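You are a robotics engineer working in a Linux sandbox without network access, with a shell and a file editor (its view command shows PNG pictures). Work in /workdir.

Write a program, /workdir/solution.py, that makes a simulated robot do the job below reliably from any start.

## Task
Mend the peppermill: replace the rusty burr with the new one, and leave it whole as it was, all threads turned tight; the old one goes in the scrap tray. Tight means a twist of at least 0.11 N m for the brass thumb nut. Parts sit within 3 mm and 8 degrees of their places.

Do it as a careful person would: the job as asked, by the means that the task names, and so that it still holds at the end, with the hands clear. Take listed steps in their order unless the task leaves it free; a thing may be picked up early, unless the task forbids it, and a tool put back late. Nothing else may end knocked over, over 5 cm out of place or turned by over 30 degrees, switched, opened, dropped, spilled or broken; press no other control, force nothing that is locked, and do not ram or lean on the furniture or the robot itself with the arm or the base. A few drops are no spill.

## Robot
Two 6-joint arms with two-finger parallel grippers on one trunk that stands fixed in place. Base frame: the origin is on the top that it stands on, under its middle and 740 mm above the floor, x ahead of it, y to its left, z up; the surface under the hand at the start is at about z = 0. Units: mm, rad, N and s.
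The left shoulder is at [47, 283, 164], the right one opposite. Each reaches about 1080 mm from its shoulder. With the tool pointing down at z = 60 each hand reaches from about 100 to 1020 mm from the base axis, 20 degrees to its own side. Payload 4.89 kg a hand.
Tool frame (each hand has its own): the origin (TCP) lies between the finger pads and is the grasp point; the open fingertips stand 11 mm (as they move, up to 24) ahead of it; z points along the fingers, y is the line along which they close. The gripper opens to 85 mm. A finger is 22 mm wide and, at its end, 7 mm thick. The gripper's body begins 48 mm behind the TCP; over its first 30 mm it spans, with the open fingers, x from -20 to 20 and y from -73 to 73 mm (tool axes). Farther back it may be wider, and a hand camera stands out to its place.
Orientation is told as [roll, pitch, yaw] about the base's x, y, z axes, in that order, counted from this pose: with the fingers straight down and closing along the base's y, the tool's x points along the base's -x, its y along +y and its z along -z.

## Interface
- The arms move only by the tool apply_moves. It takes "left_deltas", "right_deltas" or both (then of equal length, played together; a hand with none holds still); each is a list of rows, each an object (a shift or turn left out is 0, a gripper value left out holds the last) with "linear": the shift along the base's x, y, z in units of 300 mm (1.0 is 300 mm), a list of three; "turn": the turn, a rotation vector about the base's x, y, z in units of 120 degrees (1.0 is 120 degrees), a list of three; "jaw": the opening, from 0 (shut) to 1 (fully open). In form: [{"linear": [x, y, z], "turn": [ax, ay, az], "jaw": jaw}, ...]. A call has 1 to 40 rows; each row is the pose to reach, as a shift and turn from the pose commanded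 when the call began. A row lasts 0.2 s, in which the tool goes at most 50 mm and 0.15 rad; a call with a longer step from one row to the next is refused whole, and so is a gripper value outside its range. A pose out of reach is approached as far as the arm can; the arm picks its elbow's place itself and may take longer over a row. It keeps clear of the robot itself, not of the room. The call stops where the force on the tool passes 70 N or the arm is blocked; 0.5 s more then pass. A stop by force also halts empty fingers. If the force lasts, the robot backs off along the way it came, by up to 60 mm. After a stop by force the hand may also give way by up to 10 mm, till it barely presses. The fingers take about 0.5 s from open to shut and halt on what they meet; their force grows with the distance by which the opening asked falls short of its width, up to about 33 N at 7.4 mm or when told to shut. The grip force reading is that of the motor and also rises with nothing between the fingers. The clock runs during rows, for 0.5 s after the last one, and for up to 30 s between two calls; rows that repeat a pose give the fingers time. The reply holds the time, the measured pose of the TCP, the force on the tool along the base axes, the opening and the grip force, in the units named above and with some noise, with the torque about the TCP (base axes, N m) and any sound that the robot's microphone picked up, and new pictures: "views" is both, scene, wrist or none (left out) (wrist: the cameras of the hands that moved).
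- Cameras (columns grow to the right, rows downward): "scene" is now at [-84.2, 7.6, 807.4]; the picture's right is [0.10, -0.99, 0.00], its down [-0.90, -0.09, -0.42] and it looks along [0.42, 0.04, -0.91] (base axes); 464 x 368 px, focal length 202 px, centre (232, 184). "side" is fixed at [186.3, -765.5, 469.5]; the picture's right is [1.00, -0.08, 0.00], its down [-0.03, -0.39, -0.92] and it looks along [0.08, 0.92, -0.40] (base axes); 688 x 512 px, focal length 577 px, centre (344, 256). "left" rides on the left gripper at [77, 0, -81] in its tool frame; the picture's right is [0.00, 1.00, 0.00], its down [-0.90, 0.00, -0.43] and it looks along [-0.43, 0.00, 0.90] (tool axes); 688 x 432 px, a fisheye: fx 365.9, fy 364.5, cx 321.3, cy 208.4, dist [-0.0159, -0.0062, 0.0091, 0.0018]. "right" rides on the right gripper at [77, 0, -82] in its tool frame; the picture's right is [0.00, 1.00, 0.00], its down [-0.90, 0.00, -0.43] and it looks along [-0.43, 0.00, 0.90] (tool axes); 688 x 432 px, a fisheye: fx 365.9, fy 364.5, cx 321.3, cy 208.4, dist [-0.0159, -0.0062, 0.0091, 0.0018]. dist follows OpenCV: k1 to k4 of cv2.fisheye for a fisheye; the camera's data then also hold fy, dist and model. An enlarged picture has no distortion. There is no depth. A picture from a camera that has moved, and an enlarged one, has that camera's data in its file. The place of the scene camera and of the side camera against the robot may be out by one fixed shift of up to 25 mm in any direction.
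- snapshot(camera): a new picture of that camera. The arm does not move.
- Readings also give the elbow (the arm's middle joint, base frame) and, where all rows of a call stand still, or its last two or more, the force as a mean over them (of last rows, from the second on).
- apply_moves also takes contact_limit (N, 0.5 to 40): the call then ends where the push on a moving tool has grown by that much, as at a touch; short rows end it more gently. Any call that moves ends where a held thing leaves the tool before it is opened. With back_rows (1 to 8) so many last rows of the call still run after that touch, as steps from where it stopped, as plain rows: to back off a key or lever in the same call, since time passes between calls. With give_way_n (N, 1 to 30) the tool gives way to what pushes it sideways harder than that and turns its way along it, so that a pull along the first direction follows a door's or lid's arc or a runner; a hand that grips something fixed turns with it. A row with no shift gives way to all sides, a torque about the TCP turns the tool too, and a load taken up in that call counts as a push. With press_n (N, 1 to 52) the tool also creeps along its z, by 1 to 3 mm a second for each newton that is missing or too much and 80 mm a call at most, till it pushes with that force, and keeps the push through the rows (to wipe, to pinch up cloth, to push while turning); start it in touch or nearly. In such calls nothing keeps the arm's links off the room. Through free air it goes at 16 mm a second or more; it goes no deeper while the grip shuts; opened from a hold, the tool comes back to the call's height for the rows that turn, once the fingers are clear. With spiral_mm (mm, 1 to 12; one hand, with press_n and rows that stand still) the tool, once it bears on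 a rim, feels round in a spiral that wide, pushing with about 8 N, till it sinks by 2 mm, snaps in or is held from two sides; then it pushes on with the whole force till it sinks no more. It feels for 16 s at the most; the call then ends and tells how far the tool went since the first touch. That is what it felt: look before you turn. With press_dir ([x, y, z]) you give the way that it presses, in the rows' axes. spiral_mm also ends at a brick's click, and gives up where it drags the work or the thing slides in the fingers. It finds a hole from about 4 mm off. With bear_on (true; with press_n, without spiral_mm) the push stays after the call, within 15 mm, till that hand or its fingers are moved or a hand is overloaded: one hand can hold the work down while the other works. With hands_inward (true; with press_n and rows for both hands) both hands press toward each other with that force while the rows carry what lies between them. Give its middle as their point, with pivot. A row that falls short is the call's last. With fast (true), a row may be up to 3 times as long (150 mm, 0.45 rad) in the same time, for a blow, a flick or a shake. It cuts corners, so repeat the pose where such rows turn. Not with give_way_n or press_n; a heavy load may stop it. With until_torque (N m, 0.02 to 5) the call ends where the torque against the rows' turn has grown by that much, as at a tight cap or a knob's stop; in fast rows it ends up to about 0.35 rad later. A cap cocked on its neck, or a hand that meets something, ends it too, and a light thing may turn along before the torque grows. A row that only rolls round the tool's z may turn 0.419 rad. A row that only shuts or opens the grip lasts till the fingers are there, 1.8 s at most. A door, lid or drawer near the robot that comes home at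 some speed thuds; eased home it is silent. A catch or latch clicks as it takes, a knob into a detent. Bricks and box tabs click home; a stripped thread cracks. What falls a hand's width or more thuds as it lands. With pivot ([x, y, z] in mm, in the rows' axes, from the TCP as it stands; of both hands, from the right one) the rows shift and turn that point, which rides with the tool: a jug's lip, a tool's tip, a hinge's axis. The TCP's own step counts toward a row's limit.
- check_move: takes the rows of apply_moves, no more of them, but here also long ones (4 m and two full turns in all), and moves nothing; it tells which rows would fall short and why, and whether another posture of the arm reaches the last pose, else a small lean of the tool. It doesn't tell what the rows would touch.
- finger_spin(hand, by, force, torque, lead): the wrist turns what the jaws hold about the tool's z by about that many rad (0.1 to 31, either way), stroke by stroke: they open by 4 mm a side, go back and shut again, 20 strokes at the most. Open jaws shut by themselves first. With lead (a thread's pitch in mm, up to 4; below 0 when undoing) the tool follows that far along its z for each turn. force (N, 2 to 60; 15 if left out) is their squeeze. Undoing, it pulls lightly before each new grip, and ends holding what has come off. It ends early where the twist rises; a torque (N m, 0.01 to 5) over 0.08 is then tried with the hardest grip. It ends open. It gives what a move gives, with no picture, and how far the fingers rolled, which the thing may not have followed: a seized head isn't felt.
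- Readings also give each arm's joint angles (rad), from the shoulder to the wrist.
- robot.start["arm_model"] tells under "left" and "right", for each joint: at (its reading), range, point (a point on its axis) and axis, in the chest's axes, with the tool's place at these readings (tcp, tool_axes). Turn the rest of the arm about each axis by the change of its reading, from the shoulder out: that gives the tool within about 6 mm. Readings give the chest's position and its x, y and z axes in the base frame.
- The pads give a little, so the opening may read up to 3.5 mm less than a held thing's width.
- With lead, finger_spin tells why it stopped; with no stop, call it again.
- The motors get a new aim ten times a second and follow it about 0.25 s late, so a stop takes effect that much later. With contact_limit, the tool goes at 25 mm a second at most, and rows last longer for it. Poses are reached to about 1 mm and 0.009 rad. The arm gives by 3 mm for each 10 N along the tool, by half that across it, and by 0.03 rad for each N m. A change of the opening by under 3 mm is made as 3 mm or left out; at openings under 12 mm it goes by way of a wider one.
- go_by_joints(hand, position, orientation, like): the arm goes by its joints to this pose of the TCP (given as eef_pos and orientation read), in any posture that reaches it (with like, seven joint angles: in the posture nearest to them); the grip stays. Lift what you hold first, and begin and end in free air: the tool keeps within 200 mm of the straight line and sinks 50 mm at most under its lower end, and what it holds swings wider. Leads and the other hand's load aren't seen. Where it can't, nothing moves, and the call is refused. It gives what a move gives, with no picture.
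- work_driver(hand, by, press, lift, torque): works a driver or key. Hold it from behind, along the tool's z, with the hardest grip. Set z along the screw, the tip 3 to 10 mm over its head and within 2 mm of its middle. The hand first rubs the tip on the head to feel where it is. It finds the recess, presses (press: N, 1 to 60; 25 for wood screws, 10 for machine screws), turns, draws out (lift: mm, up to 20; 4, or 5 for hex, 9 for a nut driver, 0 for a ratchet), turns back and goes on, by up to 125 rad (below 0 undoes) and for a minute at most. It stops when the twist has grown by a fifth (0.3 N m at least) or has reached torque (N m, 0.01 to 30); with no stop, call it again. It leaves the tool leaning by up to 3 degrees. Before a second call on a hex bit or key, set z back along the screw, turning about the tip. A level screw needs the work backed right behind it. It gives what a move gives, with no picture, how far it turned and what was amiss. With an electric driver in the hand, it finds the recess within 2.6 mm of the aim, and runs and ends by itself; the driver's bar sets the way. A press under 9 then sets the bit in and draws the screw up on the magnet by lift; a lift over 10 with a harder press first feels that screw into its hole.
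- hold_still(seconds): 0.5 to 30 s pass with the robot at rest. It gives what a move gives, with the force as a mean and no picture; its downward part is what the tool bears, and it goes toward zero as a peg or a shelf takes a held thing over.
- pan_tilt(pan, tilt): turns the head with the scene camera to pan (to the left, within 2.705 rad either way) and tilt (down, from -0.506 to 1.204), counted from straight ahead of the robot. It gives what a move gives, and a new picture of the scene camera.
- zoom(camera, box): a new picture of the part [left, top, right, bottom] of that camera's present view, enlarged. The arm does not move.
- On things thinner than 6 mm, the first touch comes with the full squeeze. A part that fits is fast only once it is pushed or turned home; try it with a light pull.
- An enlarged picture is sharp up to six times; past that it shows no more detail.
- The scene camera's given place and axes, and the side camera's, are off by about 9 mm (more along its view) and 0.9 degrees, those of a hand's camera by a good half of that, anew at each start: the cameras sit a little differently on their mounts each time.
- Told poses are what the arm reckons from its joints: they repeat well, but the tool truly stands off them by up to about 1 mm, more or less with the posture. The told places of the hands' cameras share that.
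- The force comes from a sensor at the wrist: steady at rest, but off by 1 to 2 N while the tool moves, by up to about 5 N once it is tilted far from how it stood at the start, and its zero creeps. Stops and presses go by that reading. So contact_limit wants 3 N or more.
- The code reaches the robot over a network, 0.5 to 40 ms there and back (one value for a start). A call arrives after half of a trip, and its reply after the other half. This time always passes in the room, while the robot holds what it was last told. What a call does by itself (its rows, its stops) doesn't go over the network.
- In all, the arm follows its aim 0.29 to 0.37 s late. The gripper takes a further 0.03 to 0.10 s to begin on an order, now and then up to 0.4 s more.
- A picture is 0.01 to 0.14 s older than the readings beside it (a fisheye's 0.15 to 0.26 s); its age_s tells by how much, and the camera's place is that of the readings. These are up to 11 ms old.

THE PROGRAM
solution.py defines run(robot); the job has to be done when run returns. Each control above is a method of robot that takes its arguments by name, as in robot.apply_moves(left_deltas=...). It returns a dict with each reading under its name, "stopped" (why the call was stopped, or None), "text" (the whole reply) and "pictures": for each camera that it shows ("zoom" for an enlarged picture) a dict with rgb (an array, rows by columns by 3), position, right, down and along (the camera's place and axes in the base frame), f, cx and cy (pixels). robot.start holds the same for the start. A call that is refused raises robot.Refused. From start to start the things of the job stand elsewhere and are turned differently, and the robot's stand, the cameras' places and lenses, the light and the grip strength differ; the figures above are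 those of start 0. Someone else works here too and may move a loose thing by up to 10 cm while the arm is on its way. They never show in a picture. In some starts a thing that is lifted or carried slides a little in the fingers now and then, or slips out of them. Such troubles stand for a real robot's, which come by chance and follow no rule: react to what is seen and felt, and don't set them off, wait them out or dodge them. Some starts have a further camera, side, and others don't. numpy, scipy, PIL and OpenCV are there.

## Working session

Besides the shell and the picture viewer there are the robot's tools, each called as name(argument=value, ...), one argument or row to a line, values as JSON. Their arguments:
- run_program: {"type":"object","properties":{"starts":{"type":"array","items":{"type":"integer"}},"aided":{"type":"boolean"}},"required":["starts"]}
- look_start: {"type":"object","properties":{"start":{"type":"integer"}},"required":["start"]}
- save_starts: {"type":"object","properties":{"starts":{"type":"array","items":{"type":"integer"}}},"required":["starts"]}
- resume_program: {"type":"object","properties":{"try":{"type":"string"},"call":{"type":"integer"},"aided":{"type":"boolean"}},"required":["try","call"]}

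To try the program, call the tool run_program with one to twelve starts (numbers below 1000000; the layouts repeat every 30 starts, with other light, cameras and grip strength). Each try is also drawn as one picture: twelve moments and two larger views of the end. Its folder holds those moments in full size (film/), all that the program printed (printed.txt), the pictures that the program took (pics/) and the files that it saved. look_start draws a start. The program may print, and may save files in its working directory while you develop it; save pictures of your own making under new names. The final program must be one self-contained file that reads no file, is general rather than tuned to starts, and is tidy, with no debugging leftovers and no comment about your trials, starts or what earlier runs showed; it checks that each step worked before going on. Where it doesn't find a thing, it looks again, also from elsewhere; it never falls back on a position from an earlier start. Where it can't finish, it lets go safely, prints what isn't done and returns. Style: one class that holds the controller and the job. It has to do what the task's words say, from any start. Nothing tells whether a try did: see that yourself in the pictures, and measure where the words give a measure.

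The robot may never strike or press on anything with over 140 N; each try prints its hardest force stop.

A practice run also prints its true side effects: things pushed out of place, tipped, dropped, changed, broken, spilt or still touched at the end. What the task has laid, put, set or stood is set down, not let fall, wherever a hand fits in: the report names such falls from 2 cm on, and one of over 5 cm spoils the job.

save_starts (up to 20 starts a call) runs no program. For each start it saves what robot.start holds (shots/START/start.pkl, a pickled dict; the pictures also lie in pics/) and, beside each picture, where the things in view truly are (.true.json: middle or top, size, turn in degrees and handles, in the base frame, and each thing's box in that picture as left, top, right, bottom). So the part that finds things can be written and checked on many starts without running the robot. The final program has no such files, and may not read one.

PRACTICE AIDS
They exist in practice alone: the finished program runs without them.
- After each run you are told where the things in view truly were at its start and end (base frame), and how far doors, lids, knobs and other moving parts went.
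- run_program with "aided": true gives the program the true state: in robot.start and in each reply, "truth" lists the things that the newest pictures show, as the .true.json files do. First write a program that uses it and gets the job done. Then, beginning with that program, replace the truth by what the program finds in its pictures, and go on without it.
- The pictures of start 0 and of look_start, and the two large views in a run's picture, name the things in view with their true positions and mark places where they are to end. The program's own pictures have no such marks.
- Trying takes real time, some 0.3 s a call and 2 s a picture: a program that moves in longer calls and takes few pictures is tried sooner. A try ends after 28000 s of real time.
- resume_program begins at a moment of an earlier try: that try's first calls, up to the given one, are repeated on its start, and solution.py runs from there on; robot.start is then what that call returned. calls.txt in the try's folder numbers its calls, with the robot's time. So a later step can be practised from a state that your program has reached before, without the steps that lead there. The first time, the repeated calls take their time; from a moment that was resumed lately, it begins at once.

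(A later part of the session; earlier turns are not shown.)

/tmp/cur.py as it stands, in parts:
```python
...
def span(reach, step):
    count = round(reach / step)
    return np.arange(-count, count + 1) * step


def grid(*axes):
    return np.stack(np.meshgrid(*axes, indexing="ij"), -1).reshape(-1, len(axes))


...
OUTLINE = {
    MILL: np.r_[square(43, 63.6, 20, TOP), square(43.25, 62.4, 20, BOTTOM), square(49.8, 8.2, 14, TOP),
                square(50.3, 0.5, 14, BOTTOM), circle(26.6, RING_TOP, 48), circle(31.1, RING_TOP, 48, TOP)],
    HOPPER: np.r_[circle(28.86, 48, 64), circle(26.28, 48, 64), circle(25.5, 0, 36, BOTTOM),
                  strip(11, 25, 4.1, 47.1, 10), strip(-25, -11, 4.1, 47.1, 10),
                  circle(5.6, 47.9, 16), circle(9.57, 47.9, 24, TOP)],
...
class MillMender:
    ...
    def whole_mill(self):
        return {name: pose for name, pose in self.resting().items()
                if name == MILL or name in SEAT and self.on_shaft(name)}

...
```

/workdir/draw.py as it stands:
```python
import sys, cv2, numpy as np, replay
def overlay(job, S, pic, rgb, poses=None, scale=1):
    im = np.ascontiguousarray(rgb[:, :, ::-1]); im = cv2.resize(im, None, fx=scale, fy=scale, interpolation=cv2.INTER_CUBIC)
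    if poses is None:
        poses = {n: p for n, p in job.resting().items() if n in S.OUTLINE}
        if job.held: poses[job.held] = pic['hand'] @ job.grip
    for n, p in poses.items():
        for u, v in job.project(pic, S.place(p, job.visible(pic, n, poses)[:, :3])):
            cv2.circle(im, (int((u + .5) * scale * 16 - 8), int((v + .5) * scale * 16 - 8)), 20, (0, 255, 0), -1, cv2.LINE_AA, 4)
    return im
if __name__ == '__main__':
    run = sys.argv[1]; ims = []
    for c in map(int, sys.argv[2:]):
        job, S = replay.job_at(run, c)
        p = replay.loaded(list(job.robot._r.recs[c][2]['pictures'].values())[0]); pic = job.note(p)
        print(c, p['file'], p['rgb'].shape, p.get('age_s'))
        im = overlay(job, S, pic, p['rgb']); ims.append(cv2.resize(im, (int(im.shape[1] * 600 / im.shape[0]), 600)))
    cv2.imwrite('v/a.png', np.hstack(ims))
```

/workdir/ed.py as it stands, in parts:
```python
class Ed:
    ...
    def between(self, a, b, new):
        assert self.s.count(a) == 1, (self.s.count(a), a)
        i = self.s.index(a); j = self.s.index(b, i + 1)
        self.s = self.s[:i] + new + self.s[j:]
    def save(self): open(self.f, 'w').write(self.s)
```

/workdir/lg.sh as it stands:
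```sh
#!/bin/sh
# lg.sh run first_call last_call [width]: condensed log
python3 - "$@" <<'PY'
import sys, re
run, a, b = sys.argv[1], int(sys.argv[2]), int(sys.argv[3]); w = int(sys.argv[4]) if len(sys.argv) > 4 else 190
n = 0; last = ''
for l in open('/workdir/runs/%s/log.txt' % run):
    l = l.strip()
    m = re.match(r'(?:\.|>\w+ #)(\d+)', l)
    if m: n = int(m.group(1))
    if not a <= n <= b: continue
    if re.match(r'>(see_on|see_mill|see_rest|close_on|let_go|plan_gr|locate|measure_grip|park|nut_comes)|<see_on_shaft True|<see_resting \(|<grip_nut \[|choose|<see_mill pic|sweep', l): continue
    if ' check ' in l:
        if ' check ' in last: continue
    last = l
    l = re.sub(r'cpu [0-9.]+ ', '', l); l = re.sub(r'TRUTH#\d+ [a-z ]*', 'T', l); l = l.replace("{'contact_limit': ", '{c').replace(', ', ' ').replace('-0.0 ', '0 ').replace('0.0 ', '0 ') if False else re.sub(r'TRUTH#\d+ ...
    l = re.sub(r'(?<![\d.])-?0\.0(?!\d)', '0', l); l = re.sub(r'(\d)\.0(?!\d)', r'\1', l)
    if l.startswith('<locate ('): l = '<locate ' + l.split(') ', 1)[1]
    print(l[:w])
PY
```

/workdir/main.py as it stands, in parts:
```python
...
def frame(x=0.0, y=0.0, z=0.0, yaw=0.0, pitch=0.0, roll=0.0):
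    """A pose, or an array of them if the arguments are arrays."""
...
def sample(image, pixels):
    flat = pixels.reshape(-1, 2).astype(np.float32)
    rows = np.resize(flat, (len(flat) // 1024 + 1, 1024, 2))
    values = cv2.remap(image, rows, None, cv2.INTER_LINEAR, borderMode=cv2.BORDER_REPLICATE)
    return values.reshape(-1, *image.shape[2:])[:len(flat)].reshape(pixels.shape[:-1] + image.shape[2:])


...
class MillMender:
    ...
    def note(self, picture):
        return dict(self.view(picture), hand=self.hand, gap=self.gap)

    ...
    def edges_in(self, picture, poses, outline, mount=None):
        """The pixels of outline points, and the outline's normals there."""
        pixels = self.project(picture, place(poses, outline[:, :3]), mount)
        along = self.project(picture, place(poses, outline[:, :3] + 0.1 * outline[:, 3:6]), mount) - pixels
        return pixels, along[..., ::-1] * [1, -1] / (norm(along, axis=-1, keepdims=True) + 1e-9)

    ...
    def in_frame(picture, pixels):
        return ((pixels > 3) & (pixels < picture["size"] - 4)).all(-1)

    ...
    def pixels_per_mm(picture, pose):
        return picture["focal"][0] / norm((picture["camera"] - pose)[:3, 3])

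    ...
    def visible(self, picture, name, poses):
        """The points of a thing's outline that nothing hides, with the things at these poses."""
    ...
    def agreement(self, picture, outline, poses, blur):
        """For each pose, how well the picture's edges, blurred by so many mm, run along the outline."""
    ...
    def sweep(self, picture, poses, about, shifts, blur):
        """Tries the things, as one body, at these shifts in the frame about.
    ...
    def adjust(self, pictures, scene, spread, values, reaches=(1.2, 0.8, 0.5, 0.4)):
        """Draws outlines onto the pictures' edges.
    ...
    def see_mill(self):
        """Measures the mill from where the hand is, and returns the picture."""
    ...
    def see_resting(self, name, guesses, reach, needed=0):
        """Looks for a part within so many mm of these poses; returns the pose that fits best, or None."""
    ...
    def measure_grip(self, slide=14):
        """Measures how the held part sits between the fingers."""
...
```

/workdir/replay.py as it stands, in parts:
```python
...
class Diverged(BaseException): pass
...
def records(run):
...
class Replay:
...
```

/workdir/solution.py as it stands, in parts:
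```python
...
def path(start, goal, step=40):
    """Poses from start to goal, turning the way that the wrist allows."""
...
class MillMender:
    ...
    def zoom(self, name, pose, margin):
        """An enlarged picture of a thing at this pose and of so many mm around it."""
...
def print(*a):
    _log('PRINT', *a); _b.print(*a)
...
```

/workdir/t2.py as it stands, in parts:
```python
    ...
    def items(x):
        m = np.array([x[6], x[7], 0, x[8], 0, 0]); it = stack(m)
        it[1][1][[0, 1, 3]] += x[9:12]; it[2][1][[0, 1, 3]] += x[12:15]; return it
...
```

```bash
cd /workdir && nproc && ls -d runs/04*_start* runs/039_* runs/038_* runs/037_* runs/036_* runs/035_* | tr '\n' ' '; python3 draw.py 044_start97 273 257
```

```text
2
runs/035_start61 runs/035_start63 runs/035_start66 runs/035_start70 runs/035_start74 runs/035_start79 runs/036_start70 runs/037_start70 runs/038_start70 runs/039_start70 runs/040_start70 runs/041_start70 runs/042_start66 runs/043_start80 runs/043_start81 runs/043_start82 runs/043_start83 runs/043_start84 runs/043_start85 runs/043_start86 runs/043_start87 runs/043_start88 runs/043_start89 runs/043_start90 runs/043_start92 runs/044_start100 runs/044_start101 runs/044_start82 runs/044_start84 runs/044_start85 runs/044_start93 runs/044_start94 runs/044_start95 runs/044_start96 runs/044_start97 runs/044_start98 runs/044_start99 the thumb nut is not where it was; trying again
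replay ended (274, 'apply_moves')
273 runs/044_start97/pics/313_zoom.png (688, 688, 3) 0.213
the thumb nut is not where it was; trying again
replay ended (258, 'check_move')
257 runs/044_start97/pics/296_zoom.png (688, 688, 3) 0.204
```

View /workdir/v/a.png

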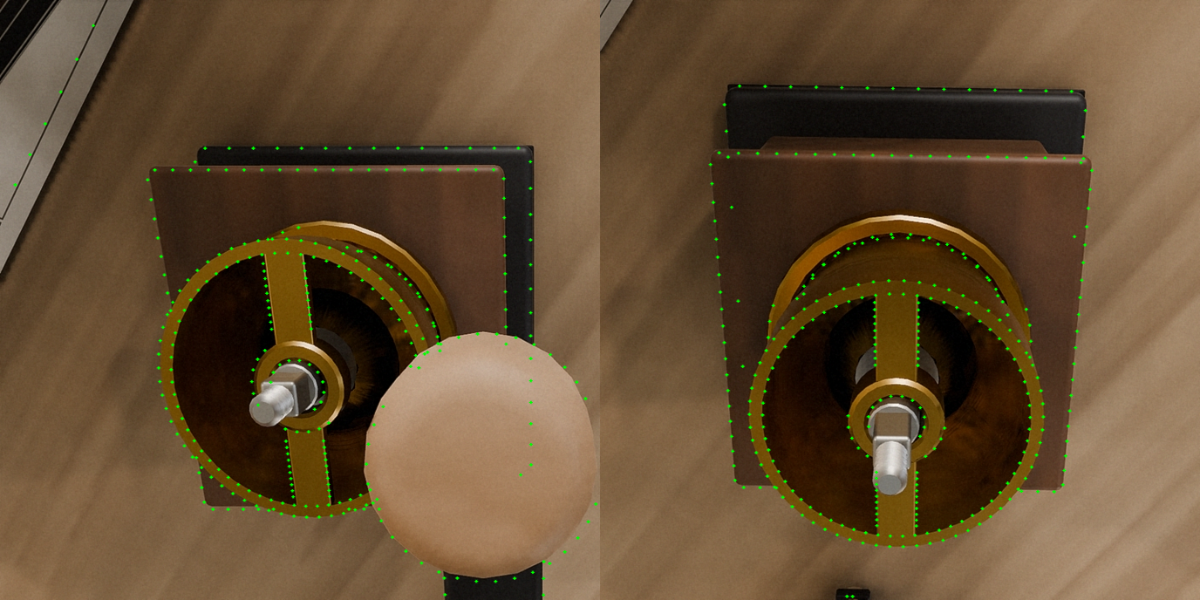

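```bash
cd /workdir && mkdir -p ds && cat > mkds.py <<'EOF'
"""Records the job's state at every zoom of a run."""
import sys, pickle, copy, importlib.util, replay, os, io, contextlib
for run in sys.argv[1:]:
    if os.path.exists('ds/%s.pkl' % run): continue
    spec = importlib.util.spec_from_file_location('sol', 'runs/%s/solution.py' % run); S = importlib.util.module_from_spec(spec); spec.loader.exec_module(S)
    out = []; zoom = S.MillMender.zoom
    def z(self, name, pose, margin):
        pic = zoom(self, name, pose, margin)
        r = self.robot._r; f = sys._getframe(1); names = []
        while f: names.append(f.f_code.co_name); f = f.f_back
        names = [n for n in names if n not in ('g', '<lambda>', '<genexpr>', '<module>')]
        if names.count('scan') and sum('scan' in o['stack'] for o in out) > 12 and run in ('044_start84', '044_start100'): raise replay.Diverged()
        out.append(dict(run=run, call=r.i, stack=names, name=name, pose=pose, picture=dict(r.recs[r.i][2]['pictures']['zoom']), truth=copy.deepcopy(self.robot.truth),
                        job=copy.deepcopy({k: getattr(self, k) for k in 'things lost held grip held_width mount table_colour aim camera_on_hand'.split()}),
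                        state={k: v for k, v in self.state.items() if k.startswith('right')}))
        return pic
    S.MillMender.zoom = z
    try:
        with contextlib.redirect_stdout(io.StringIO()): S.run(replay.Replay(run), log='/dev/null')
    except replay.Diverged as e: print(run, 'diverged', e)
    pickle.dump(out, open('ds/%s.pkl' % run, 'wb')); print(run, len(out), flush=True)
EOF
(OMP_NUM_THREADS=1 nohup python3 mkds.py $(ls runs | grep "^044_start[0-9]*$") > ds/a.log 2>&1 &) ; (OMP_NUM_THREADS=1 nohup python3 mkds.py $(ls runs | grep -E "^(043|035)_start[0-9]*$") > ds/b.log 2>&1 &) ; ./lg.sh 044_start82 226 280 | grep -v "^match.*0\.[0-6][0-9][0-9]\]" | cut -c1-230
```

```text
.226 t359 {c6} [219.7 180.2 42.2] [-0.007 -0.002 2.531] F [0.1 -0.1 0.3] Mz 0 gap 85.2
match pic#228 hopper [(219.6 179.9 -0.1 | 144.8 0 0) 0.895]
is_part hopper True q 0.90 col 0.96 rg 0.07 bg -0.79 g -0.52
<locate T[220 180] yaw -35 tilt 0 z [0 48] | est (219.6 179.9 -0.1 | 144.8 0 0) err [-0.4 -0.1]
.229 t362  [219.7 180.2 42.4] [-0.007 -0.004 2.531] F [0.2 1 1.8] Mz 0.03 gap 58
>fit #230 hopper
.232 t366  [219.6 179.9 210.9] [-0.005 -0.007 2.531] F [0.4 -0.2 -0.2] Mz 0 gap 0 !! stopped in row 4 (right hand): the held thing left the tool; the commanded pose is now the measured one
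<fit RAISED InterruptedError('the hopper slipped out of the fingers')
PRINT the hopper slipped out of the fingers; trying again
>search #232 hopper
.233 t367  [219.5 179.8 211.1] [-0.005 -0.005 2.531] F [0.2 0.2 -1] Mz 0 gap 85.2
>scan #233 hopper [219.7 180.02] 0.550
match pic#238 hopper [(225.8 188.9 0 | 145.1 0 0) 0.866]
match pic#238 hopper [(225.8 188.9 0 | -34.9 0 0) 0.861]
match pic#238 hopper [(225.8 188.9 0 | 112.1 0 0) 0.821]
match pic#238 hopper [(225.8 188.9 0 | -66.2 0 0) 0.817]
match pic#238 hopper [(225.8 188.9 0 | 173.1 0 0) 0.832]
match pic#238 hopper [(225.8 188.9 0 | -75.9 0 0) 0.829]
match pic#238 hopper [(225.8 188.9 0 | -4.1 0 0) 0.829]
match pic#238 hopper [(225.8 188.9 0 | 101.7 0 0) 0.830]
match pic#238 hopper [(225.8 188.9 0 | 53.6 0 0) 0.841]
match pic#238 hopper [(225.8 188.9 0 | 12.9 0 0) 0.842]
match pic#238 hopper [(225.8 188.9 0 | 13.1 0 0) 0.837]
match pic#238 hopper [(225.8 188.9 0 | -109.1 0 0) 0.831]
match pic#238 hopper [(225.8 188.9 0 | -167 0 0) 0.836]
match pic#238 hopper [(225.8 188.9 0 | -153.4 0 0) 0.839]
match pic#238 hopper [(225.8 188.9 0 | 43 0 0) 0.846]
match pic#238 hopper [(225.8 188.9 0 | -96.9 0 0) 0.845]
match pic#238 hopper [(225.8 188.9 0 | 83 0 0) 0.839]
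match pic#238 hopper [(225.8 188.9 0 | -137 0 0) 0.846]
is_part hopper True q 0.87 col 1.00 rg 0.08 bg -1.07 g -0.20
.241 t390 {c6} [227.5 187.4 120.4] [0 0 1.103] F [-0.1 0 0.2] Mz 0.01 gap 85.2
match pic#243 hopper [(225.7 188.8 -0.1 | 145 0 0) 0.833]
match pic#243 hopper [(225.7 188.8 -0.1 | 145 0 0) 0.833]
match pic#243 hopper [(225.7 188.8 -0.1 | -35 0 0) 0.833]
match pic#243 hopper [(225.7 188.8 -0.2 | 124.3 0 0) 0.817]
match pic#243 hopper [(225.7 188.8 -0.1 | -62 0 0) 0.821]
match pic#243 hopper [(225.7 188.8 -0.2 | 169.1 0 0) 0.834]
match pic#243 hopper [(225.7 188.8 -0.1 | -64.4 0 0) 0.820]
match pic#243 hopper [(225.7 188.8 -0.1 | -10.9 0 0) 0.834]
match pic#243 hopper [(225.7 188.8 -0.1 | 115.6 0 0) 0.828]
match pic#243 hopper [(225.7 188.8 -0.1 | 63.8 0 0) 0.830]
match pic#243 hopper [(225.7 188.8 -0.1 | 7.7 0 0) 0.830]
match pic#243 hopper [(225.7 188.8 -0.2 | 26.7 0 0) 0.838]
match pic#243 hopper [(225.7 188.8 -0.1 | -127 0 0) 0.842]
match pic#243 hopper [(225.7 188.8 -0.1 | -163.6 0 0) 0.831]
match pic#243 hopper [(225.7 188.8 -0.1 | -153.3 0 0) 0.838]
match pic#243 hopper [(225.7 188.8 -0.1 | 40.1 0 0) 0.852]
match pic#243 hopper [(225.7 188.8 -0.2 | -83.7 0 0) 0.843]
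match pic#243 hopper [(225.7 188.8 -0.2 | 96.3 0 0) 0.843]
match pic#243 hopper [(225.7 188.8 -0.1 | -139.9 0 0) 0.852]
is_part hopper True q 0.85 col 1.00 rg 0.10 bg -1.14 g -0.13
<scan True cpu 17.7
<search None T[226 189] yaw -35 tilt 0 z [0 48] | est (225.7 188.8 -0.1 | -139.9 0 0) err [-0.3 -0.2]
>pick #243 hopper
<plan_grasp (0 0 41.8 | 0 0 0) cpu 0.1
.245 t398  [227.6 187.4 120.4] [0 0 1.103] F [0.1 0 0] Mz 0.01 gap 85.2
.248 t410 {c6} [225.8 188.7 86] [0 0 -2.442] F [0.4 0.4 0] Mz 0.01 gap 85.2
match pic#250 hopper [(226.1 189.2 -0.1 | -140.5 0 0) 0.811]
is_part hopper True q 0.81 col 1.00 rg 0.05 bg -0.80 g -0.33
<locate T[226 189] yaw -35 tilt 0 z [0 48] | est (226.1 189.2 -0.1 | -140.5 0 0) err [0.1 0.2]
.252 t415 {c6} [226.2 189.6 42.1] [0 0 -2.45] F [0.2 0.2 -0.1] Mz 0.04 gap 85.2
match pic#254 hopper [(226.2 189.2 -0.1 | -138.8 0 0) 0.792]
is_part hopper True q 0.79 col 0.88 rg 0.05 bg -0.67 g -0.13
<locate T[226 189] yaw -35 tilt 0 z [0 48] | est (226.2 189.2 -0.1 | -138.8 0 0) err [0.2 0.2]
.255 t418  [226.1 189.6 42.3] [0 0 -2.45] F [0.6 0.2 -0.2] Mz 0.01 gap 56.1
>fit #256 hopper
match pic#260 mill body [(163.2 48.1 -0.1 | 145 0 0) 0.795]
match pic#262 hopper [(126.8 74.6 177.7 | 151.9 0.1 -0.1) 0.746]
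<measure_grip True grip (0.4 0.2 -42.5 | 8.3 -0.1 0) T[127 75] yaw -111 tilt 0 z [178 226] | est (126.8 74.6 177.7 | 151.9 0.1 -0.1) err [-0.2 -0.4]
.264 t430 {c6} [163.5 48.1 189.4] [-0.004 0 2.389] F [0.1 0 -1.9] Mz 0.01 gap 56.1
match pic#266 hopper [(163.5 48.4 147.2 | 151 0 -0.1) 0.745]
<measure_grip True grip (0.3 -0.1 -42.2 | 14.1 0 0.1) T[163 49] yaw -118 tilt 0 z [147 195] | est (163.5 48.4 147.2 | 151 0 -0.1) err [0.5 -0.6]
.269 t440 {c3.5} [163.3 47.7 117.2] [-0.003 0 2.285] F [0.1 0 -1.8] Mz 0.02 gap 56.1
.270 t442 {c3.5} [163.6 47.8 107.2] [-0.003 0 2.285] F [-0.2 0.1 -1.8] Mz 0.02 gap 56.1
match pic#272 hopper [(163.3 48.2 65.3 | 138.1 0 -0.1) 0.794]
<measure_grip True grip (0.4 0.1 -42.2 | 7.2 0 0.1) T[163 48] yaw -124 tilt 0 z [65 114] | est (163.3 48.2 65.3 | 138.1 0 -0.1) err [0.3 0.2]
.273 t444  [163.6 48 107.5] [-0.003 0 2.285] F [-0.3 0.2 0] Mz 0.02 gap 85.2
match pic#276 mill body [(163.3 47.9 0 | 145 0 0) 0.870]
match pic#276 hopper [(163.3 47.9 65.4 | 55.6 0 -0.1) 0.860]
is_part hopper True q 0.86 col 1.00 rg 0.06 bg -0.87 g -0.11
<locate T[163 48] yaw -124 tilt 0 z [65 113] | est (163.3 47.9 65.4 | 55.6 0 -0.1) err [0.3 -0.1]
>bring #276 crank fit is_fitted
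>pick #276 crank
<plan_grasp (0 0 27 | 0 0 0) cpu 0.1
.278 t450  [163 47.5 200.1] [-0.003 0 2.285] F [0.2 -0.1 -0.7] Mz -0.02 gap 37.2
.280 t458 {c6} [137.2 -114.9 67.5] [0.002 -0.004 2.522] F [0.5 0.4 0.5] Mz 0.02 gap 37.2
match pic#282 crank [(137.3 -114.8 0.1 | 144.6 0 0) 0.975]
is_part crank True q 0.97 col 1.00 rg -0.21 bg 0.26 g -0.94
<locate T[163 -132] yaw -35 tilt 0 z [0 30] | est (137.3 -114.8 0.1 | 144.6 0 0) err [-1.2 -0.1]
```

```bash
cd /workdir && ./lg.sh 044_start101 205 312 | grep -v "^is_part.*True" | cut -c1-210 | grep -v "^\.[0-9]* t[0-9]*  " | head -90; cat ds/*.log
```

```text
.207 t350 {c6} [309.8 -190.3 42.2] [0.003 0.004 1.494] F [-0.9 -0.2 0] Mz 0.01 gap 85.1
match pic#209 hopper [(309.7 -190.3 -0.3 | 85.8 0 0) 0.861]
<locate T[310 -190] yaw -94 tilt 0 z [0 48] | est (309.7 -190.3 -0.3 | 85.8 0 0) err [-0.3 -0.3]
>fit #211 hopper
match pic#215 mill body [(464.6 -108.5 0 | 85.7 0 0) 0.700]
match pic#217 hopper [(468.7 -63.6 177.5 | 85.7 -0.1 -0.2) 0.858]
<measure_grip True grip (0.3 0.3 -42.4 | 0.1 -0.3 -0.1) T[469 -64] yaw -94 tilt 0 z [178 226] | est (468.7 -63.6 177.5 | 85.7 -0.1 -0.2) err [-0.3 0.4]
.219 t365 {c6} [465.5 -108.8 189.3] [-0.002 0.009 1.496] F [-0.9 -0.2 -1.9] Mz 0.01 gap 58.1
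match pic#221 hopper [(465.3 -108.8 146.9 | 85.9 0.4 -0.2) 0.863]
<measure_grip True grip (0.4 0.3 -42.5 | 0.1 -0.1 -0.1) T[466 -109] yaw -94 tilt 0 z [147 196] | est (465.3 -108.8 146.9 | 85.9 0.4 -0.2) err [-0.7 0.2]
.228 t378 {c3.5} [465.1 -108.8 121.7] [-0.002 0.009 1.496] F [-0.5 -0.2 -2.4] Mz 0.01 gap 58.1
.229 t384 {'press_n': 6 'spiral_mm': 3 'press_dir': [0 0 -1]} [463.9 -109.2 110.4] [-0.002 0 1.494] F [1.1 1.7 -2.7] Mz -0.01 gap 57.8 !! stopped in row 5 (right hand): it sank and bears aga
match pic#231 hopper [(464.1 -108.8 65.1 | 91.2 0 -0.2) 0.836]
<measure_grip True grip (0.4 0 -45.6 | 5.6 0 0) T[464 -109] yaw -88 tilt 0 z [65 114] | est (464.1 -108.8 65.1 | 91.2 0 -0.2) err [0.1 0.2]
match pic#233 hopper [(464.1 -108.8 65.2 | 91.3 0 -0.2) 0.859]
<measure_grip True grip (0.4 0.1 -45.6 | 5.7 -0.1 0) T[464 -109] yaw -88 tilt 0 z [65 114] | est (464.1 -108.8 65.2 | 91.3 0 -0.2) err [0.1 0.2]
match pic#237 mill body [(464.6 -105.6 0 | 85.9 0 0) 0.750]
match pic#237 hopper [(464.6 -105.6 64.1 | 90.7 -0.1 -0.3) 0.368]
is_part hopper False q 0.37 col 0.67 rg 0.07 bg -1.19 g -0.31
match pic#237 hopper [(464.7 -105.7 64.3 | 86.1 -0.2 0.1) 0.293]
is_part hopper False q 0.29 col 0.67 rg 0.07 bg -1.30 g -0.32
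<see_on_shaft False cpu 0.6
<locate RAISED InterruptedError('the hopper is not where it was')
<fit RAISED InterruptedError('the hopper is not where it was')
PRINT the hopper is not where it was; trying again
>search #237 hopper
match pic#241 mill body [(464.5 -108.1 0 | 85.9 0 0) 0.539]
match pic#241 mill body [(462.7 -107.1 0 | 61.8 0 0) 0.218]
match pic#241 mill body [(464.7 -105.8 0 | 68 0 0) 0.209]
match pic#241 mill body [(464.2 -107.5 0 | 74.1 0 0) 0.207]
match pic#241 mill body [(467.9 -109.4 0 | 79.4 0 0) 0.231]
match pic#241 mill body [(466 -106.9 0 | 83.7 0 0) 0.308]
match pic#241 mill body [(464.5 -108.1 0 | 85.9 0 0) 0.539]
match pic#241 mill body [(464.1 -108.5 0 | 87.3 0 0) 0.311]
match pic#241 mill body [(464.7 -105.8 0 | 94.7 0 0) 0.207]
match pic#241 mill body [(464.3 -108.2 0 | 97.8 0 0) 0.179]
match pic#241 mill body [(464.8 -105.8 0 | 104 0 0) 0.197]
match pic#241 mill body [(464.2 -108.2 0 | 109.2 0 0) 0.215]
match pic#241 hopper [(464.3 -108.1 64.6 | 91.8 -0.6 -0.3) 0.933]
<search None T[464 -109] yaw -88 tilt 0 z [65 113] | est (464.3 -108.1 64.6 | 91.8 -0.6 -0.3) err [0.3 0.9]
>bring #241 crank fit is_fitted
>pick #241 crank
<plan_grasp (0 0 27 | 0 0 0) cpu 0
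.245 t409 {c6} [451.2 79 68.1] [-0.004 0 1.494] F [-0.7 -0.9 0.1] Mz 0.01 gap 37.2
match pic#247 crank [(451.5 79.3 0 | 85.4 0 0) 0.975]
<locate T[449 49] yaw -95 tilt 0 z [0 30] | est (451.5 79.3 0 | 85.4 0 0) err [0.1 0.4]
.249 t414 {c6} [451.4 79.2 27.4] [-0.004 0 1.494] F [-0.9 -0.1 -0.2] Mz 0.04 gap 37.2
match pic#251 crank [(451.4 79.5 0 | 85.4 0 0) 0.994]
<locate T[449 49] yaw -95 tilt 0 z [0 30] | est (451.4 79.5 0 | 85.4 0 0) err [0 0.6]
>fit #253 crank
match pic#257 mill body [(464.6 -108.1 0.1 | 85.9 0 0) 0.726]
match pic#259 crank [(422 -60.1 192.9 | 86.1 -0.1 0) 0.927]
<measure_grip True grip (0.2 0 -27.1 | 0 -0.1 0.2) T[420 -91] yaw -94 tilt 0 z [193 223] | est (422 -60.1 192.9 | 86.1 -0.1 0) err [0 1]
.261 t429 {c6} [464.7 -108.7 173.6] [-0.004 0 1.503] F [-1.2 -0.3 -0.8] Mz 0 gap 19.8
match pic#263 crank [(464.8 -108.6 146.8 | 86 0 0) 0.934]
<measure_grip True grip (0.2 0 -27 | -0.2 0 0.2) T[463 -139] yaw -94 tilt 0 z [147 177] | est (464.8 -108.6 146.8 | 86 0 0) err [-0.3 0.4]
.270 t440 {c3.5} [464.5 -108.4 142.4] [-0.004 0 1.503] F [-1.2 -0.9 0.4] Mz 0.02 gap 19.8
match pic#272 crank [(464.5 -108.4 115.1 | 86.1 -0.2 0) 0.852]
<measure_grip True grip (0 0.1 -27.3 | 0 -0.2 0.3) T[463 -139] yaw -94 tilt 0 z [115 145] | est (464.5 -108.4 115.1 | 86.1 -0.2 0) err [-0.5 0.7]
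match pic#276 mill body [(464.5 -108.1 0.1 | 85.9 0 0) 0.708]
match pic#276 crank [(464.8 -108.1 116.3 | 85.9 -4.1 0.1) 0.982]
<locate T[462 -139] yaw -94 tilt 5 z [110 146] | est (464.8 -108.1 116.3 | 85.9 -4.1 0.1) err [0.6 1.1]
>bring #276 thumb nut fit is_fitted
>pick #276 thumb nut
<plan_grasp (0 0 27 | -15 0 0) cpu 0.1
.280 t456 {c6} [309.9 -89.2 56.3] [0 0.001 1.23] F [-0.8 -0.5 0] Mz 0.03 gap 41
match pic#282 thumb nut [(310.1 -89.2 0.1 | 85.7 0 0) 0.928]
<locate T[310 -90] yaw -70 tilt 0 z [0 19] | est (310.1 -89.2 0.1 | 85.7 0 0) err [0.1 0.8]
.284 t460 {c6} [309.8 -89 27.4] [0 0.001 1.23] F [-0.5 -0.4 -0.4] Mz 0.01 gap 41
match pic#286 thumb nut [(310.1 -89.1 0.2 | 85.7 0 0) 0.915]
<locate T[310 -90] yaw -70 tilt 0 z [0 19] | est (310.1 -89.1 0.2 | 85.7 0 0) err [0.1 0.9]
>fit #288 thumb nut
match pic#292 mill body [(464.6 -108.2 0 | 85.9 0 0) 0.710]
match pic#294 thumb nut [(478.9 -66.5 193 | 85.7 0.2 0.1) 0.912]
<measure_grip True grip (-0.5 0.1 -26.7 | 15.2 0.2 0.1) T[479 -67] yaw -70 tilt 0 z [193 212] | est (478.9 -66.5 193 | 85.7 0.2 0.1) err [-0.1 0.5]
.296 t474 {c6} [465.1 -108.1 173.6] [0 0 1.23] F [-0.1 -0.2 -0.4] Mz 0.01 gap 24.3
match pic#298 thumb nut [(464.5 -108.9 147.5 | 85.7 0.5 0.1) 0.907]
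<measure_grip True grip (-0.9 0.2 -26.2 | 15.2 0.4 0.1) T[465 -109] yaw -70 tilt 0 z [147 166] | est (464.5 -108.9 147.5 | 85.7 0.5 0.1) err [-0.5 0.1]
.300 t478 {c3.5} [464.9 -107.3 160.9] [0.002 -0.009 1.23] F [-1.9 -1.4 -1.7] Mz 0 gap 24.3
match pic#302 thumb nut [(464.4 -108.2 137.2 | 85.7 0.4 0.2) 0.868]
<measure_grip True grip (-1.2 0.2 -26.2 | 15.2 0.9 0.2) T[465 -108] yaw -67 tilt 0 z [137 156] | est (464.4 -108.2 137.2 | 85.7 0.4 0.2) err [-0.6 -0.2]
<fit RAISED InterruptedError('the thumb nut did not go down on the shaft')
PRINT the thumb nut did not go down on the shaft; trying again
>fit #303 thumb nut
match pic#307 mill body [(464.5 -108.3 0 | 86 0 0) 0.695]
match pic#309 thumb nut [(479.4 -66.2 195.8 | 86.2 0.4 0) 0.860]
<measure_grip True grip (-1.3 0.1 -26.5 | 15.2 0.9 0.2) T[479 -66] yaw -66 tilt 0 z [195 214] | est (479.4 -66.2 195.8 | 86.2 0.4 0) err [0.4 -0.2]
.311 t490 {c6} [465 -107.5 176] [-0.002 -0.01 1.239] F [-1.4 -0.3 -1.3] Mz 0 gap 24.3
match pic#313 thumb nut [(464.5 -108.5 149.8 | 86.2 0.3 -0.1) 0.887]
<measure_grip True grip (-1.4 0.2 -26 | 15.2 0.8 0.2) T[465 -108] yaw -66 tilt 0 z [149 168] | est (464.5 -108.5 149.8 | 86.2 0.3 -0.1) err [-0.5 -0.5]
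```

```bash
cd /workdir && python3 - <<'EOF'
import replay
recs = replay.records('044_start101')
for i in range(298, 320):
    n, kw, r = recs[i]
    print(i, n, kw, r.get('right_eef_pos'), r.get('right_orientation'), r.get('right_wrist_force'), r.get('stopped'), r['text'][-150:].replace('\n', ' ') if n=='apply_moves' else '')
EOF
cat ds/*.log
```

```text
298 zoom {'camera': 'right', 'box': [239, 205, 403, 369]} None None None None 
299 apply_moves {} [464.9, -107.3, 167.2] [0.003, -0.007, 1.23] [-0.9, -0.7, -0.8] None head pan, tilt: [-0.072, 1.005]
300 apply_moves {'contact_limit': 3.5} [464.9, -107.3, 160.9] [0.002, -0.009, 1.23] [-1.9, -1.4, -1.7] stopped in row 4 (right hand): the force on the tool changed by as much as was asked; the commanded pose now lies on the row's line, as far along as the tool got row 4 (right hand): the force on the tool changed by as much as was asked; the commanded pose now lies on the row's line, as far along as the tool got
301 hold_still {'seconds': 0.6} [465.0, -107.3, 163.4] [0.002, -0.007, 1.23] [-0.7, -0.3, -1.2] None 
302 zoom {'camera': 'right', 'box': [262, 224, 386, 348]} None None None None 
303 apply_moves {} [464.9, -107.3, 188.2] [0.002, -0.007, 1.23] [-1.0, -0.4, -1.3] None head pan, tilt: [-0.072, 1.005]
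304 check_move {} None None None None 
305 apply_moves {} [479.9, -65.0, 222.3] [-0.002, -0.01, 1.239] [-0.4, -0.7, -0.6] None head pan, tilt: [-0.072, 1.005]
306 hold_still {'seconds': 0.6} [479.8, -65.2, 222.3] [-0.002, -0.01, 1.239] [-0.5, -1.4, -0.7] None 
307 zoom {'camera': 'right', 'box': [208, 0, 426, 218]} None None None None 
308 hold_still {'seconds': 0.6} [479.8, -65.2, 222.3] [-0.002, -0.01, 1.239] [-0.6, -1.0, -0.6] None 
309 zoom {'camera': 'right', 'box': [239, 204, 405, 370]} None None None None 
310 apply_moves {} [464.8, -107.9, 222.8] [-0.002, -0.012, 1.239] [-0.7, 0.2, -0.9] None head pan, tilt: [-0.072, 1.005]
311 apply_moves {'contact_limit': 6} [465.0, -107.5, 176.0] [-0.002, -0.01, 1.239] [-1.4, -0.3, -1.3] None head pan, tilt: [-0.072, 1.005]
312 hold_still {'seconds': 0.6} [465.0, -107.5, 175.8] [-0.002, -0.01, 1.239] [-1.5, -0.3, -1.1] None 
313 zoom {'camera': 'right', 'box': [239, 203, 405, 369]} None None None None 
314 apply_moves {} [464.6, -107.5, 169.8] [0.0, -0.01, 1.239] [-0.6, 0.0, -0.6] None head pan, tilt: [-0.072, 1.005]
315 apply_moves {} [464.6, -107.5, 169.8] [-0.002, -0.01, 1.239] [-0.9, -0.7, -0.4] None head pan, tilt: [-0.072, 1.005]
316 apply_moves {} [464.5, -107.5, 169.9] [-0.002, -0.01, 1.239] [-0.6, -0.7, -0.9] None head pan, tilt: [-0.072, 1.005]
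317 apply_moves {} [464.5, -107.5, 169.7] [-0.002, -0.01, 1.239] [-0.6, -0.7, -0.6] None head pan, tilt: [-0.072, 1.005]
318 apply_moves {} [464.5, -107.5, 169.6] [-0.002, -0.01, 1.239] [-0.8, -1.1, -0.3] None head pan, tilt: [-0.072, 1.005]
319 apply_moves {} [464.5, -107.5, 169.6] [-0.002, -0.01, 1.239] [-0.8, -0.4, -0.7] None head pan, tilt: [-0.072, 1.005]
```

```bash
cd /workdir && sleep 500; cat ds/*.log
```

```text
044_start100 diverged 
044_start100 21
044_start101 55
044_start82 54
044_start84 diverged 
044_start84 21
044_start85 51
044_start93 54
044_start94 53
044_start95 53
044_start96 51
044_start97 56
044_start98 50
044_start99 49
035_start61 82
035_start63 62
035_start66 101
```

```bash
cd /workdir && cat > dsl.py <<'EOF'
import pickle, glob, cv2, numpy as np, importlib.util, copy, sys
def load(path='main.py'):
    spec = importlib.util.spec_from_file_location('m%d' % abs(hash(path)), path); M = importlib.util.module_from_spec(spec); spec.loader.exec_module(M); return M
def items(pattern='*'):
    return [it for f in sorted(glob.glob('ds/%s.pkl' % pattern)) for it in pickle.load(open(f, 'rb'))]
class Stop(Exception): pass
def job(M, it):
    j = M.MillMender.__new__(M.MillMender); j.__dict__.update(copy.deepcopy(it['job'])); j.state = it['state']
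    pic = j.note(dict(it['picture'], rgb=cv2.imread(it['picture']['file'])[:, :, ::-1].copy()))
    j.zoom = lambda *a: pic
    def stop(*a, **k): raise Stop()
    j.take_overview = stop; j.travel = stop
    j.fits = []
    match = j.match
    def m(*a, **k):
        r = match(*a, **k); j.fits.append(r); return r
    j.match = m
    return j, pic
NAMES = {'mill body': 'peppermill body', 'thumb nut': 'brass thumb nut', 'crank': 'mill crank', 'hopper': 'brass hopper', 'rusty burr': 'rusty burr', 'new burr': 'new burr'}
def truth(it, name):
    t = it['truth'].get(NAMES[name])
    return t if t and t['call'] == it['call'] else None
EOF
cat > t14.py <<'EOF'
from dsl import *
M = load()
rng = np.random.default_rng(0)
rows = []
for it in items('044*'):
    st = it['stack']
    if 'scan' in st or rng.random() > 0.4: continue
    j, pic = job(M, it)
    try:
        if st[0] == 'see_mill': j.see_mill(); name = M.MILL; pose = j.things[name]
        elif st[0] == 'measure_grip': j.measure_grip(); name = j.held; pose = j.hand @ j.grip
        elif st[0] == 'see_resting': name = it['name']; pose = j.see_resting(name, [it['pose']], 6)
        else: continue
    except Stop: continue
    if pose is None: continue
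    q = max(f[1] for f in j.fits)
    def ag(p): return j.agreement(pic, j.visible(pic, name, {name: p}), p[None], 0)[0]
    wrong = []
    for k in range(4):
        a = rng.random() * 6.28; p0 = M.frame(3 * np.cos(a), 3 * np.sin(a)) @ pose
        sc = lambda v: (j.mount, {name: M.frame(*v) @ p0})
        v, qq = j.adjust([pic], sc, np.array([.3, .3]), np.zeros(2)); wrong.append((qq, ag(sc(v)[1][name])))
    rows.append((st[0], name, q, ag(pose), max(w[0] for w in wrong), max(w[1] for w in wrong)))
for key in sorted({r[:2] for r in rows}):
    a = np.array([r[2:] for r in rows if r[:2] == key])
    print(key, len(a), 'q min/med %.2f %.2f  ag %.2f %.2f | wrong q med/max %.2f %.2f ag %.2f %.2f' % (a[:,0].min(), np.median(a[:,0]), a[:,1].min(), np.median(a[:,1]), np.median(a[:,2]), a[:,2].max(), np.median(a[:,3]), a[:,3].max()))
EOF
time python3 t14.py
```

```text
('measure_grip', 'crank') 18 q min/med 0.77 0.92  ag 0.69 0.77 | wrong q med/max 0.42 0.56 ag 0.30 0.38
('measure_grip', 'hopper') 14 q min/med 0.78 0.87  ag 0.63 0.80 | wrong q med/max 0.31 0.40 ag 0.28 0.33
('measure_grip', 'new burr') 18 q min/med 0.86 0.90  ag 0.53 0.59 | wrong q med/max 0.24 0.50 ag 0.04 0.16
('measure_grip', 'rusty burr') 5 q min/med 0.86 0.88  ag 0.56 0.63 | wrong q med/max 0.26 0.50 ag 0.08 0.12
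('measure_grip', 'thumb nut') 23 q min/med 0.85 0.91  ag 0.56 0.65 | wrong q med/max 0.32 0.51 ag 0.05 0.12
('see_mill', 'mill body') 59 q min/med 0.62 0.76  ag 0.58 0.71 | wrong q med/max 0.34 0.79 ag 0.35 0.69
('see_resting', 'crank') 13 q min/med 0.87 0.97  ag 0.78 0.82 | wrong q med/max 0.42 0.53 ag 0.34 0.40
('see_resting', 'hopper') 12 q min/med 0.85 0.93  ag 0.74 0.86 | wrong q med/max 0.31 0.45 ag 0.28 0.39
('see_resting', 'new burr') 8 q min/med 0.87 0.88  ag 0.58 0.71 | wrong q med/max 0.17 0.27 ag 0.06 0.08
('see_resting', 'rusty burr') 3 q min/med 0.80 0.83  ag 0.54 0.58 | wrong q med/max 0.19 0.40 ag 0.08 0.08
('see_resting', 'thumb nut') 10 q min/med 0.90 0.93  ag 0.54 0.58 | wrong q med/max 0.28 0.41 ag 0.03 0.05
real	1m30.687s
user	1m26.597s
sys	0m2.930s
```

```bash
cd /workdir && cp main.py v/main_v7.py && python3 - <<'EOF'
from ed import Ed
rep = Ed()
rep.between('    def agreement(self, picture, outline, poses, blur):', '    def sweep(self', '''    @staticmethod
    def alignment(picture, pixels, normals, blur):
        """At each pixel, from -1 to 1, how squarely the picture's edges cross the normal."""
        if blur not in picture["directions"]:
            dx, dy = (cv2.Sobel(picture["image"], cv2.CV_32F, *order) / 8 for order in ((1, 0), (0, 1)))
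            xx, yy, xy = (dx * dx).sum(2), (dy * dy).sum(2), (dx * dy).sum(2)
            doubled = np.dstack([xx - yy, 2 * xy]) / (xx + yy + 0.04 ** 2)[..., None]
            picture["directions"][blur] = cv2.GaussianBlur(doubled, (0, 0), blur)
        field, nx, ny = sample(picture["directions"][blur], pixels), normals[..., 0], normals[..., 1]
        return field[..., 0] * (nx * nx - ny * ny) + field[..., 1] * 2 * nx * ny

    def agreement(self, picture, outline, poses, blur):
        """For each pose, how well the picture's edges, blurred by so many mm, run along the outline."""
        blur = round(max(blur * self.pixels_per_mm(picture, poses[len(poses) // 2]), 1))
        scores = []
        for first in range(0, len(poses), 2000):
            pixels, normals = self.edges_in(picture, poses[first:first + 2000], outline)
            along = self.alignment(picture, pixels, normals, blur) * self.in_frame(picture, pixels)
            scores.append(along.sum(1) / max(len(outline), 1))
        return np.concatenate(scores)

''')
rep('''    @staticmethod
    def nearest_edges(picture, pixels, normals, reach):''', '''    def nearest_edges(self, picture, pixels, normals, reach):''')
rep('''        return offsets[best[1]] + fraction, np.minimum(peaks[best] / 0.06, 1) ** 2
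''', '''        distance = offsets[best[1]] + fraction
        is_line = self.alignment(picture, pixels + distance[:, None] * normals, normals, BLUR) > THRESH
        return distance, np.minimum(peaks[best] / 0.06, 1) ** 2 * is_line
''')
rep('STROKE = 5.7\n', 'STROKE = 5.7\nBLUR, THRESH = 2, 0.1\n')
rep.save()
EOF
cat ed.py; sed -n '/def alignment/,/def sweep/p' main.py | head -40; time python3 t14.py; cat ds/b.log
```

```text
class Ed:
    def __init__(self, f='main.py'): self.f = f; self.s = open(f).read()
    def __call__(self, a, b, n=1):
        assert self.s.count(a) == n, (self.s.count(a), a)
        self.s = self.s.replace(a, b)
    def between(self, a, b, new):
        assert self.s.count(a) == 1, (self.s.count(a), a)
        i = self.s.index(a); j = self.s.index(b, i + 1)
        self.s = self.s[:i] + new + self.s[j:]
    def save(self): open(self.f, 'w').write(self.s)
    def alignment(picture, pixels, normals, blur):
        """At each pixel, from -1 to 1, how squarely the picture's edges cross the normal."""
        if blur not in picture["directions"]:
            dx, dy = (cv2.Sobel(picture["image"], cv2.CV_32F, *order) / 8 for order in ((1, 0), (0, 1)))
            xx, yy, xy = (dx * dx).sum(2), (dy * dy).sum(2), (dx * dy).sum(2)
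            doubled = np.dstack([xx - yy, 2 * xy]) / (xx + yy + 0.04 ** 2)[..., None]
            picture["directions"][blur] = cv2.GaussianBlur(doubled, (0, 0), blur)
        field, nx, ny = sample(picture["directions"][blur], pixels), normals[..., 0], normals[..., 1]
        return field[..., 0] * (nx * nx - ny * ny) + field[..., 1] * 2 * nx * ny

    def agreement(self, picture, outline, poses, blur):
        """For each pose, how well the picture's edges, blurred by so many mm, run along the outline."""
        blur = round(max(blur * self.pixels_per_mm(picture, poses[len(poses) // 2]), 1))
        scores = []
        for first in range(0, len(poses), 2000):
            pixels, normals = self.edges_in(picture, poses[first:first + 2000], outline)
            along = self.alignment(picture, pixels, normals, blur) * self.in_frame(picture, pixels)
            scores.append(along.sum(1) / max(len(outline), 1))
        return np.concatenate(scores)

    def sweep(self, picture, poses, about, shifts, blur):
('measure_grip', 'crank') 18 q min/med 0.75 0.90  ag 0.70 0.77 | wrong q med/max 0.36 0.48 ag 0.30 0.38
('measure_grip', 'hopper') 14 q min/med 0.75 0.85  ag 0.63 0.80 | wrong q med/max 0.26 0.32 ag 0.28 0.32
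('measure_grip', 'new burr') 18 q min/med 0.83 0.88  ag 0.53 0.59 | wrong q med/max 0.16 0.30 ag 0.04 0.17
('measure_grip', 'rusty burr') 5 q min/med 0.84 0.86  ag 0.56 0.63 | wrong q med/max 0.19 0.23 ag 0.08 0.12
('measure_grip', 'thumb nut') 23 q min/med 0.85 0.89  ag 0.56 0.65 | wrong q med/max 0.18 0.37 ag 0.05 0.12
('see_mill', 'mill body') 59 q min/med 0.62 0.74  ag 0.58 0.71 | wrong q med/max 0.32 0.79 ag 0.35 0.69
('see_resting', 'crank') 13 q min/med 0.86 0.95  ag 0.78 0.82 | wrong q med/max 0.37 0.48 ag 0.34 0.40
('see_resting', 'hopper') 12 q min/med 0.83 0.91  ag 0.74 0.86 | wrong q med/max 0.28 0.40 ag 0.28 0.39
('see_resting', 'new burr') 8 q min/med 0.85 0.86  ag 0.58 0.71 | wrong q med/max 0.12 0.17 ag 0.06 0.08
('see_resting', 'rusty burr') 3 q min/med 0.77 0.79  ag 0.54 0.58 | wrong q med/max 0.16 0.21 ag 0.08 0.08
('see_resting', 'thumb nut') 10 q min/med 0.88 0.91  ag 0.54 0.58 | wrong q med/max 0.18 0.24 ag 0.02 0.05
035_start61 82
035_start63 62
035_start66 101
035_start70 85
035_start74 55
real	1m58.223s
user	1m52.695s
sys	0m3.422s
```

```bash
cd /workdir && cat > t15.py <<'EOF'
from dsl import *
M = load()
rng = np.random.default_rng(0)
its = [it for it in items('044*') if it['name'] == 'hopper' and it['stack'][0] == 'see_resting' and truth(it, 'hopper') and truth(it, 'hopper')['tilt'] < 3]
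its = [it for it in its if it['run'] == '044_start82' or rng.random() < 0.25]
for M.BLUR, M.THRESH in ((2, -2), (2, 0.1), (2, 0.2), (1, 0.2), (1, 0.3), (3, 0.15)):
    out = []
    for it in its:
        j, pic = job(M, it); t = truth(it, 'hopper')
        g = M.frame(*t['centre'][:2], 0, np.radians(t['yaw']))
        pose = j.see_resting('hopper', [g], 3)
        if pose is None: continue
        qs = []
        for yaw in np.radians([0, 30, 60, 90, 120, 150]):
            p0 = pose @ M.frame(yaw=yaw)
            qs.append(j.adjust([pic], lambda v: (j.mount, {'hopper': p0 @ M.frame(*v)}), np.array([.3, .3, .3, .1]), np.zeros(4))[1])
        out.append((qs[0], qs[0] - max(qs[1:])))
    out = np.array(out)
    print(M.BLUR, M.THRESH, len(out), 'q min/med', out[:, 0].min().round(2), np.median(out[:, 0]).round(2), 'margins', np.sort(out[:, 1]).round(3)[:8], np.median(out[:, 1]).round(3))
EOF
time python3 t15.py; python3 draw.py 044_start82 243
```

```text
2 -2 13 q min/med 0.84 0.89 margins [-0.008  0.024  0.028  0.031  0.06   0.092  0.1    0.104] 0.1
2 0.1 13 q min/med 0.82 0.87 margins [0.038 0.054 0.066 0.071 0.074 0.105 0.124 0.127] 0.124
2 0.2 13 q min/med 0.8 0.87 margins [0.036 0.061 0.073 0.077 0.084 0.122 0.127 0.127] 0.127
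1 0.2 13 q min/med 0.82 0.87 margins [0.027 0.052 0.066 0.067 0.073 0.108 0.129 0.131] 0.129
1 0.3 13 q min/med 0.8 0.87 margins [0.033 0.045 0.062 0.063 0.071 0.123 0.127 0.134] 0.127
3 0.15 13 q min/med 0.81 0.86 margins [0.047 0.061 0.078 0.079 0.084 0.123 0.124 0.135] 0.124
the hopper slipped out of the fingers; trying again
replay ended (244, 'check_move')
243 runs/044_start82/pics/282_zoom.png (688, 688, 3) 0.211
real	0m41.062s
user	0m39.656s
sys	0m0.764s
```

View /workdir/v/a.png

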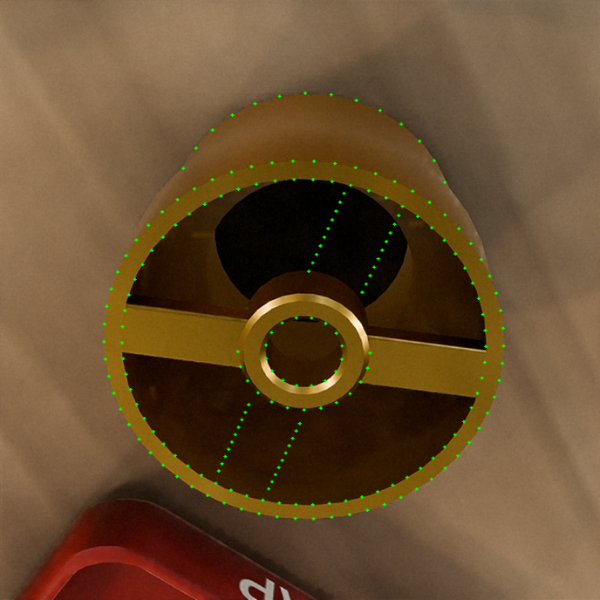

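```bash
cd /workdir && python3 - <<'EOF'
from ed import Ed
rep = Ed()
rep('BLUR, THRESH = 2, 0.1\n', '')
rep('normals, BLUR) > THRESH', 'normals, 2) > 0.15')
rep.save()
EOF
cat > t16.py <<'EOF'
from dsl import *
from numpy.linalg import inv, norm
M = load()
base = M.OUTLINE[M.MILL].copy()
ring = base.copy(); ring[-48:, 6] = 0
rng = np.random.default_rng(0)
its = [it for it in items(sys.argv[1]) if it['stack'][0] == 'see_mill' and truth(it, 'mill body')]
rows = []
for it in its:
    j, pic = job(M, it); t = truth(it, 'mill body')
    whole = j.whole_mill(); mill = j.things[M.MILL]
    res = []
    for variant in ('base', 'ring', 'ring+hopper'):
        M.OUTLINE[M.MILL] = base if variant == 'base' else ring
        poses = {n: p for n, p in whole.items() if n == M.MILL or n == M.HOPPER and 'hopper' in variant}
        def scene(values): return j.mount, {n: mill @ M.frame(*values) @ inv(mill) @ p for n, p in poses.items()}
        shifts, spread = M.grid(M.span(4, 1), M.span(4, 1), [0], M.span(0.04, 0.02)), np.array((4, 4, 0.2, 0.04))
        fits = [j.adjust([pic], scene, spread, s[:4]) for s in [np.zeros(6)] + j.sweep(pic, poses, mill, shifts, 0.7)[0]]
        v, q = max(fits, key=lambda f: f[1])
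        others = [f[1] for f in fits if norm(f[0][:2] - v[:2]) > 1.2]
        e = scene(v)[1][M.MILL][:2, 3] - t['centre'][:2]
        res += [*e, q, q - max(others + [0])]
    rows.append((it['run'], it['call'], M.HOPPER in whole, it['job']['held'], np.array(res)))
pickle.dump(rows, open('/tmp/t16_%s.pkl' % sys.argv[1][:3], 'wb'))
EOF
cat > t16b.py <<'EOF'
import pickle, glob, numpy as np
rows = [r for f in glob.glob('/tmp/t16_*.pkl') for r in pickle.load(open(f, 'rb'))]
for k, variant in enumerate(('base', 'ring', 'ring+hopper')):
    med = {run: np.median([r[4][8:10] for r in rows if r[0] == run], axis=0) for run in {r[0] for r in rows}}
    for hop in (False, True):
        a = np.array([[np.linalg.norm(r[4][4*k:4*k+2] - med[r[0]]), *r[4][4*k+2:4*k+4]] for r in rows if r[2] == hop])
        print(variant, 'hopper on' if hop else 'bare', len(a), 'err med/95/max', np.percentile(a[:, 0], [50, 95, 100]).round(2), 'q', np.percentile(a[:, 1], [0, 2, 50]).round(2), 'margin', np.percentile(a[:, 2], [0, 2, 10, 50]).round(2))
EOF
time python3 t16.py '044*'; python3 t16b.py; cat ds/b.log
```

```text
base bare 41 err med/95/max [0.22 0.82 0.99] q [0.51 0.66 0.78] margin [0.1  0.17 0.25 0.32]
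base hopper on 118 err med/95/max [0.29 2.26 2.6 ] q [0.44 0.57 0.73] margin [0.   0.01 0.03 0.11]
ring bare 41 err med/95/max [0.22 0.82 0.99] q [0.49 0.65 0.77] margin [0.07 0.16 0.24 0.32]
ring hopper on 118 err med/95/max [0.3  1.59 2.5 ] q [0.49 0.54 0.7 ] margin [0.   0.01 0.03 0.11]
ring+hopper bare 41 err med/95/max [0.22 0.82 0.99] q [0.49 0.65 0.77] margin [0.07 0.16 0.24 0.32]
ring+hopper hopper on 118 err med/95/max [0.27 0.97 2.74] q [0.53 0.59 0.78] margin [0.16 0.17 0.27 0.41]
035_start61 82
035_start63 62
035_start66 101
035_start70 85
035_start74 55
035_start79 75
043_start80 52
043_start81 49
043_start82 18
043_start83 51
real	3m13.155s
user	3m8.953s
sys	0m0.648s
```

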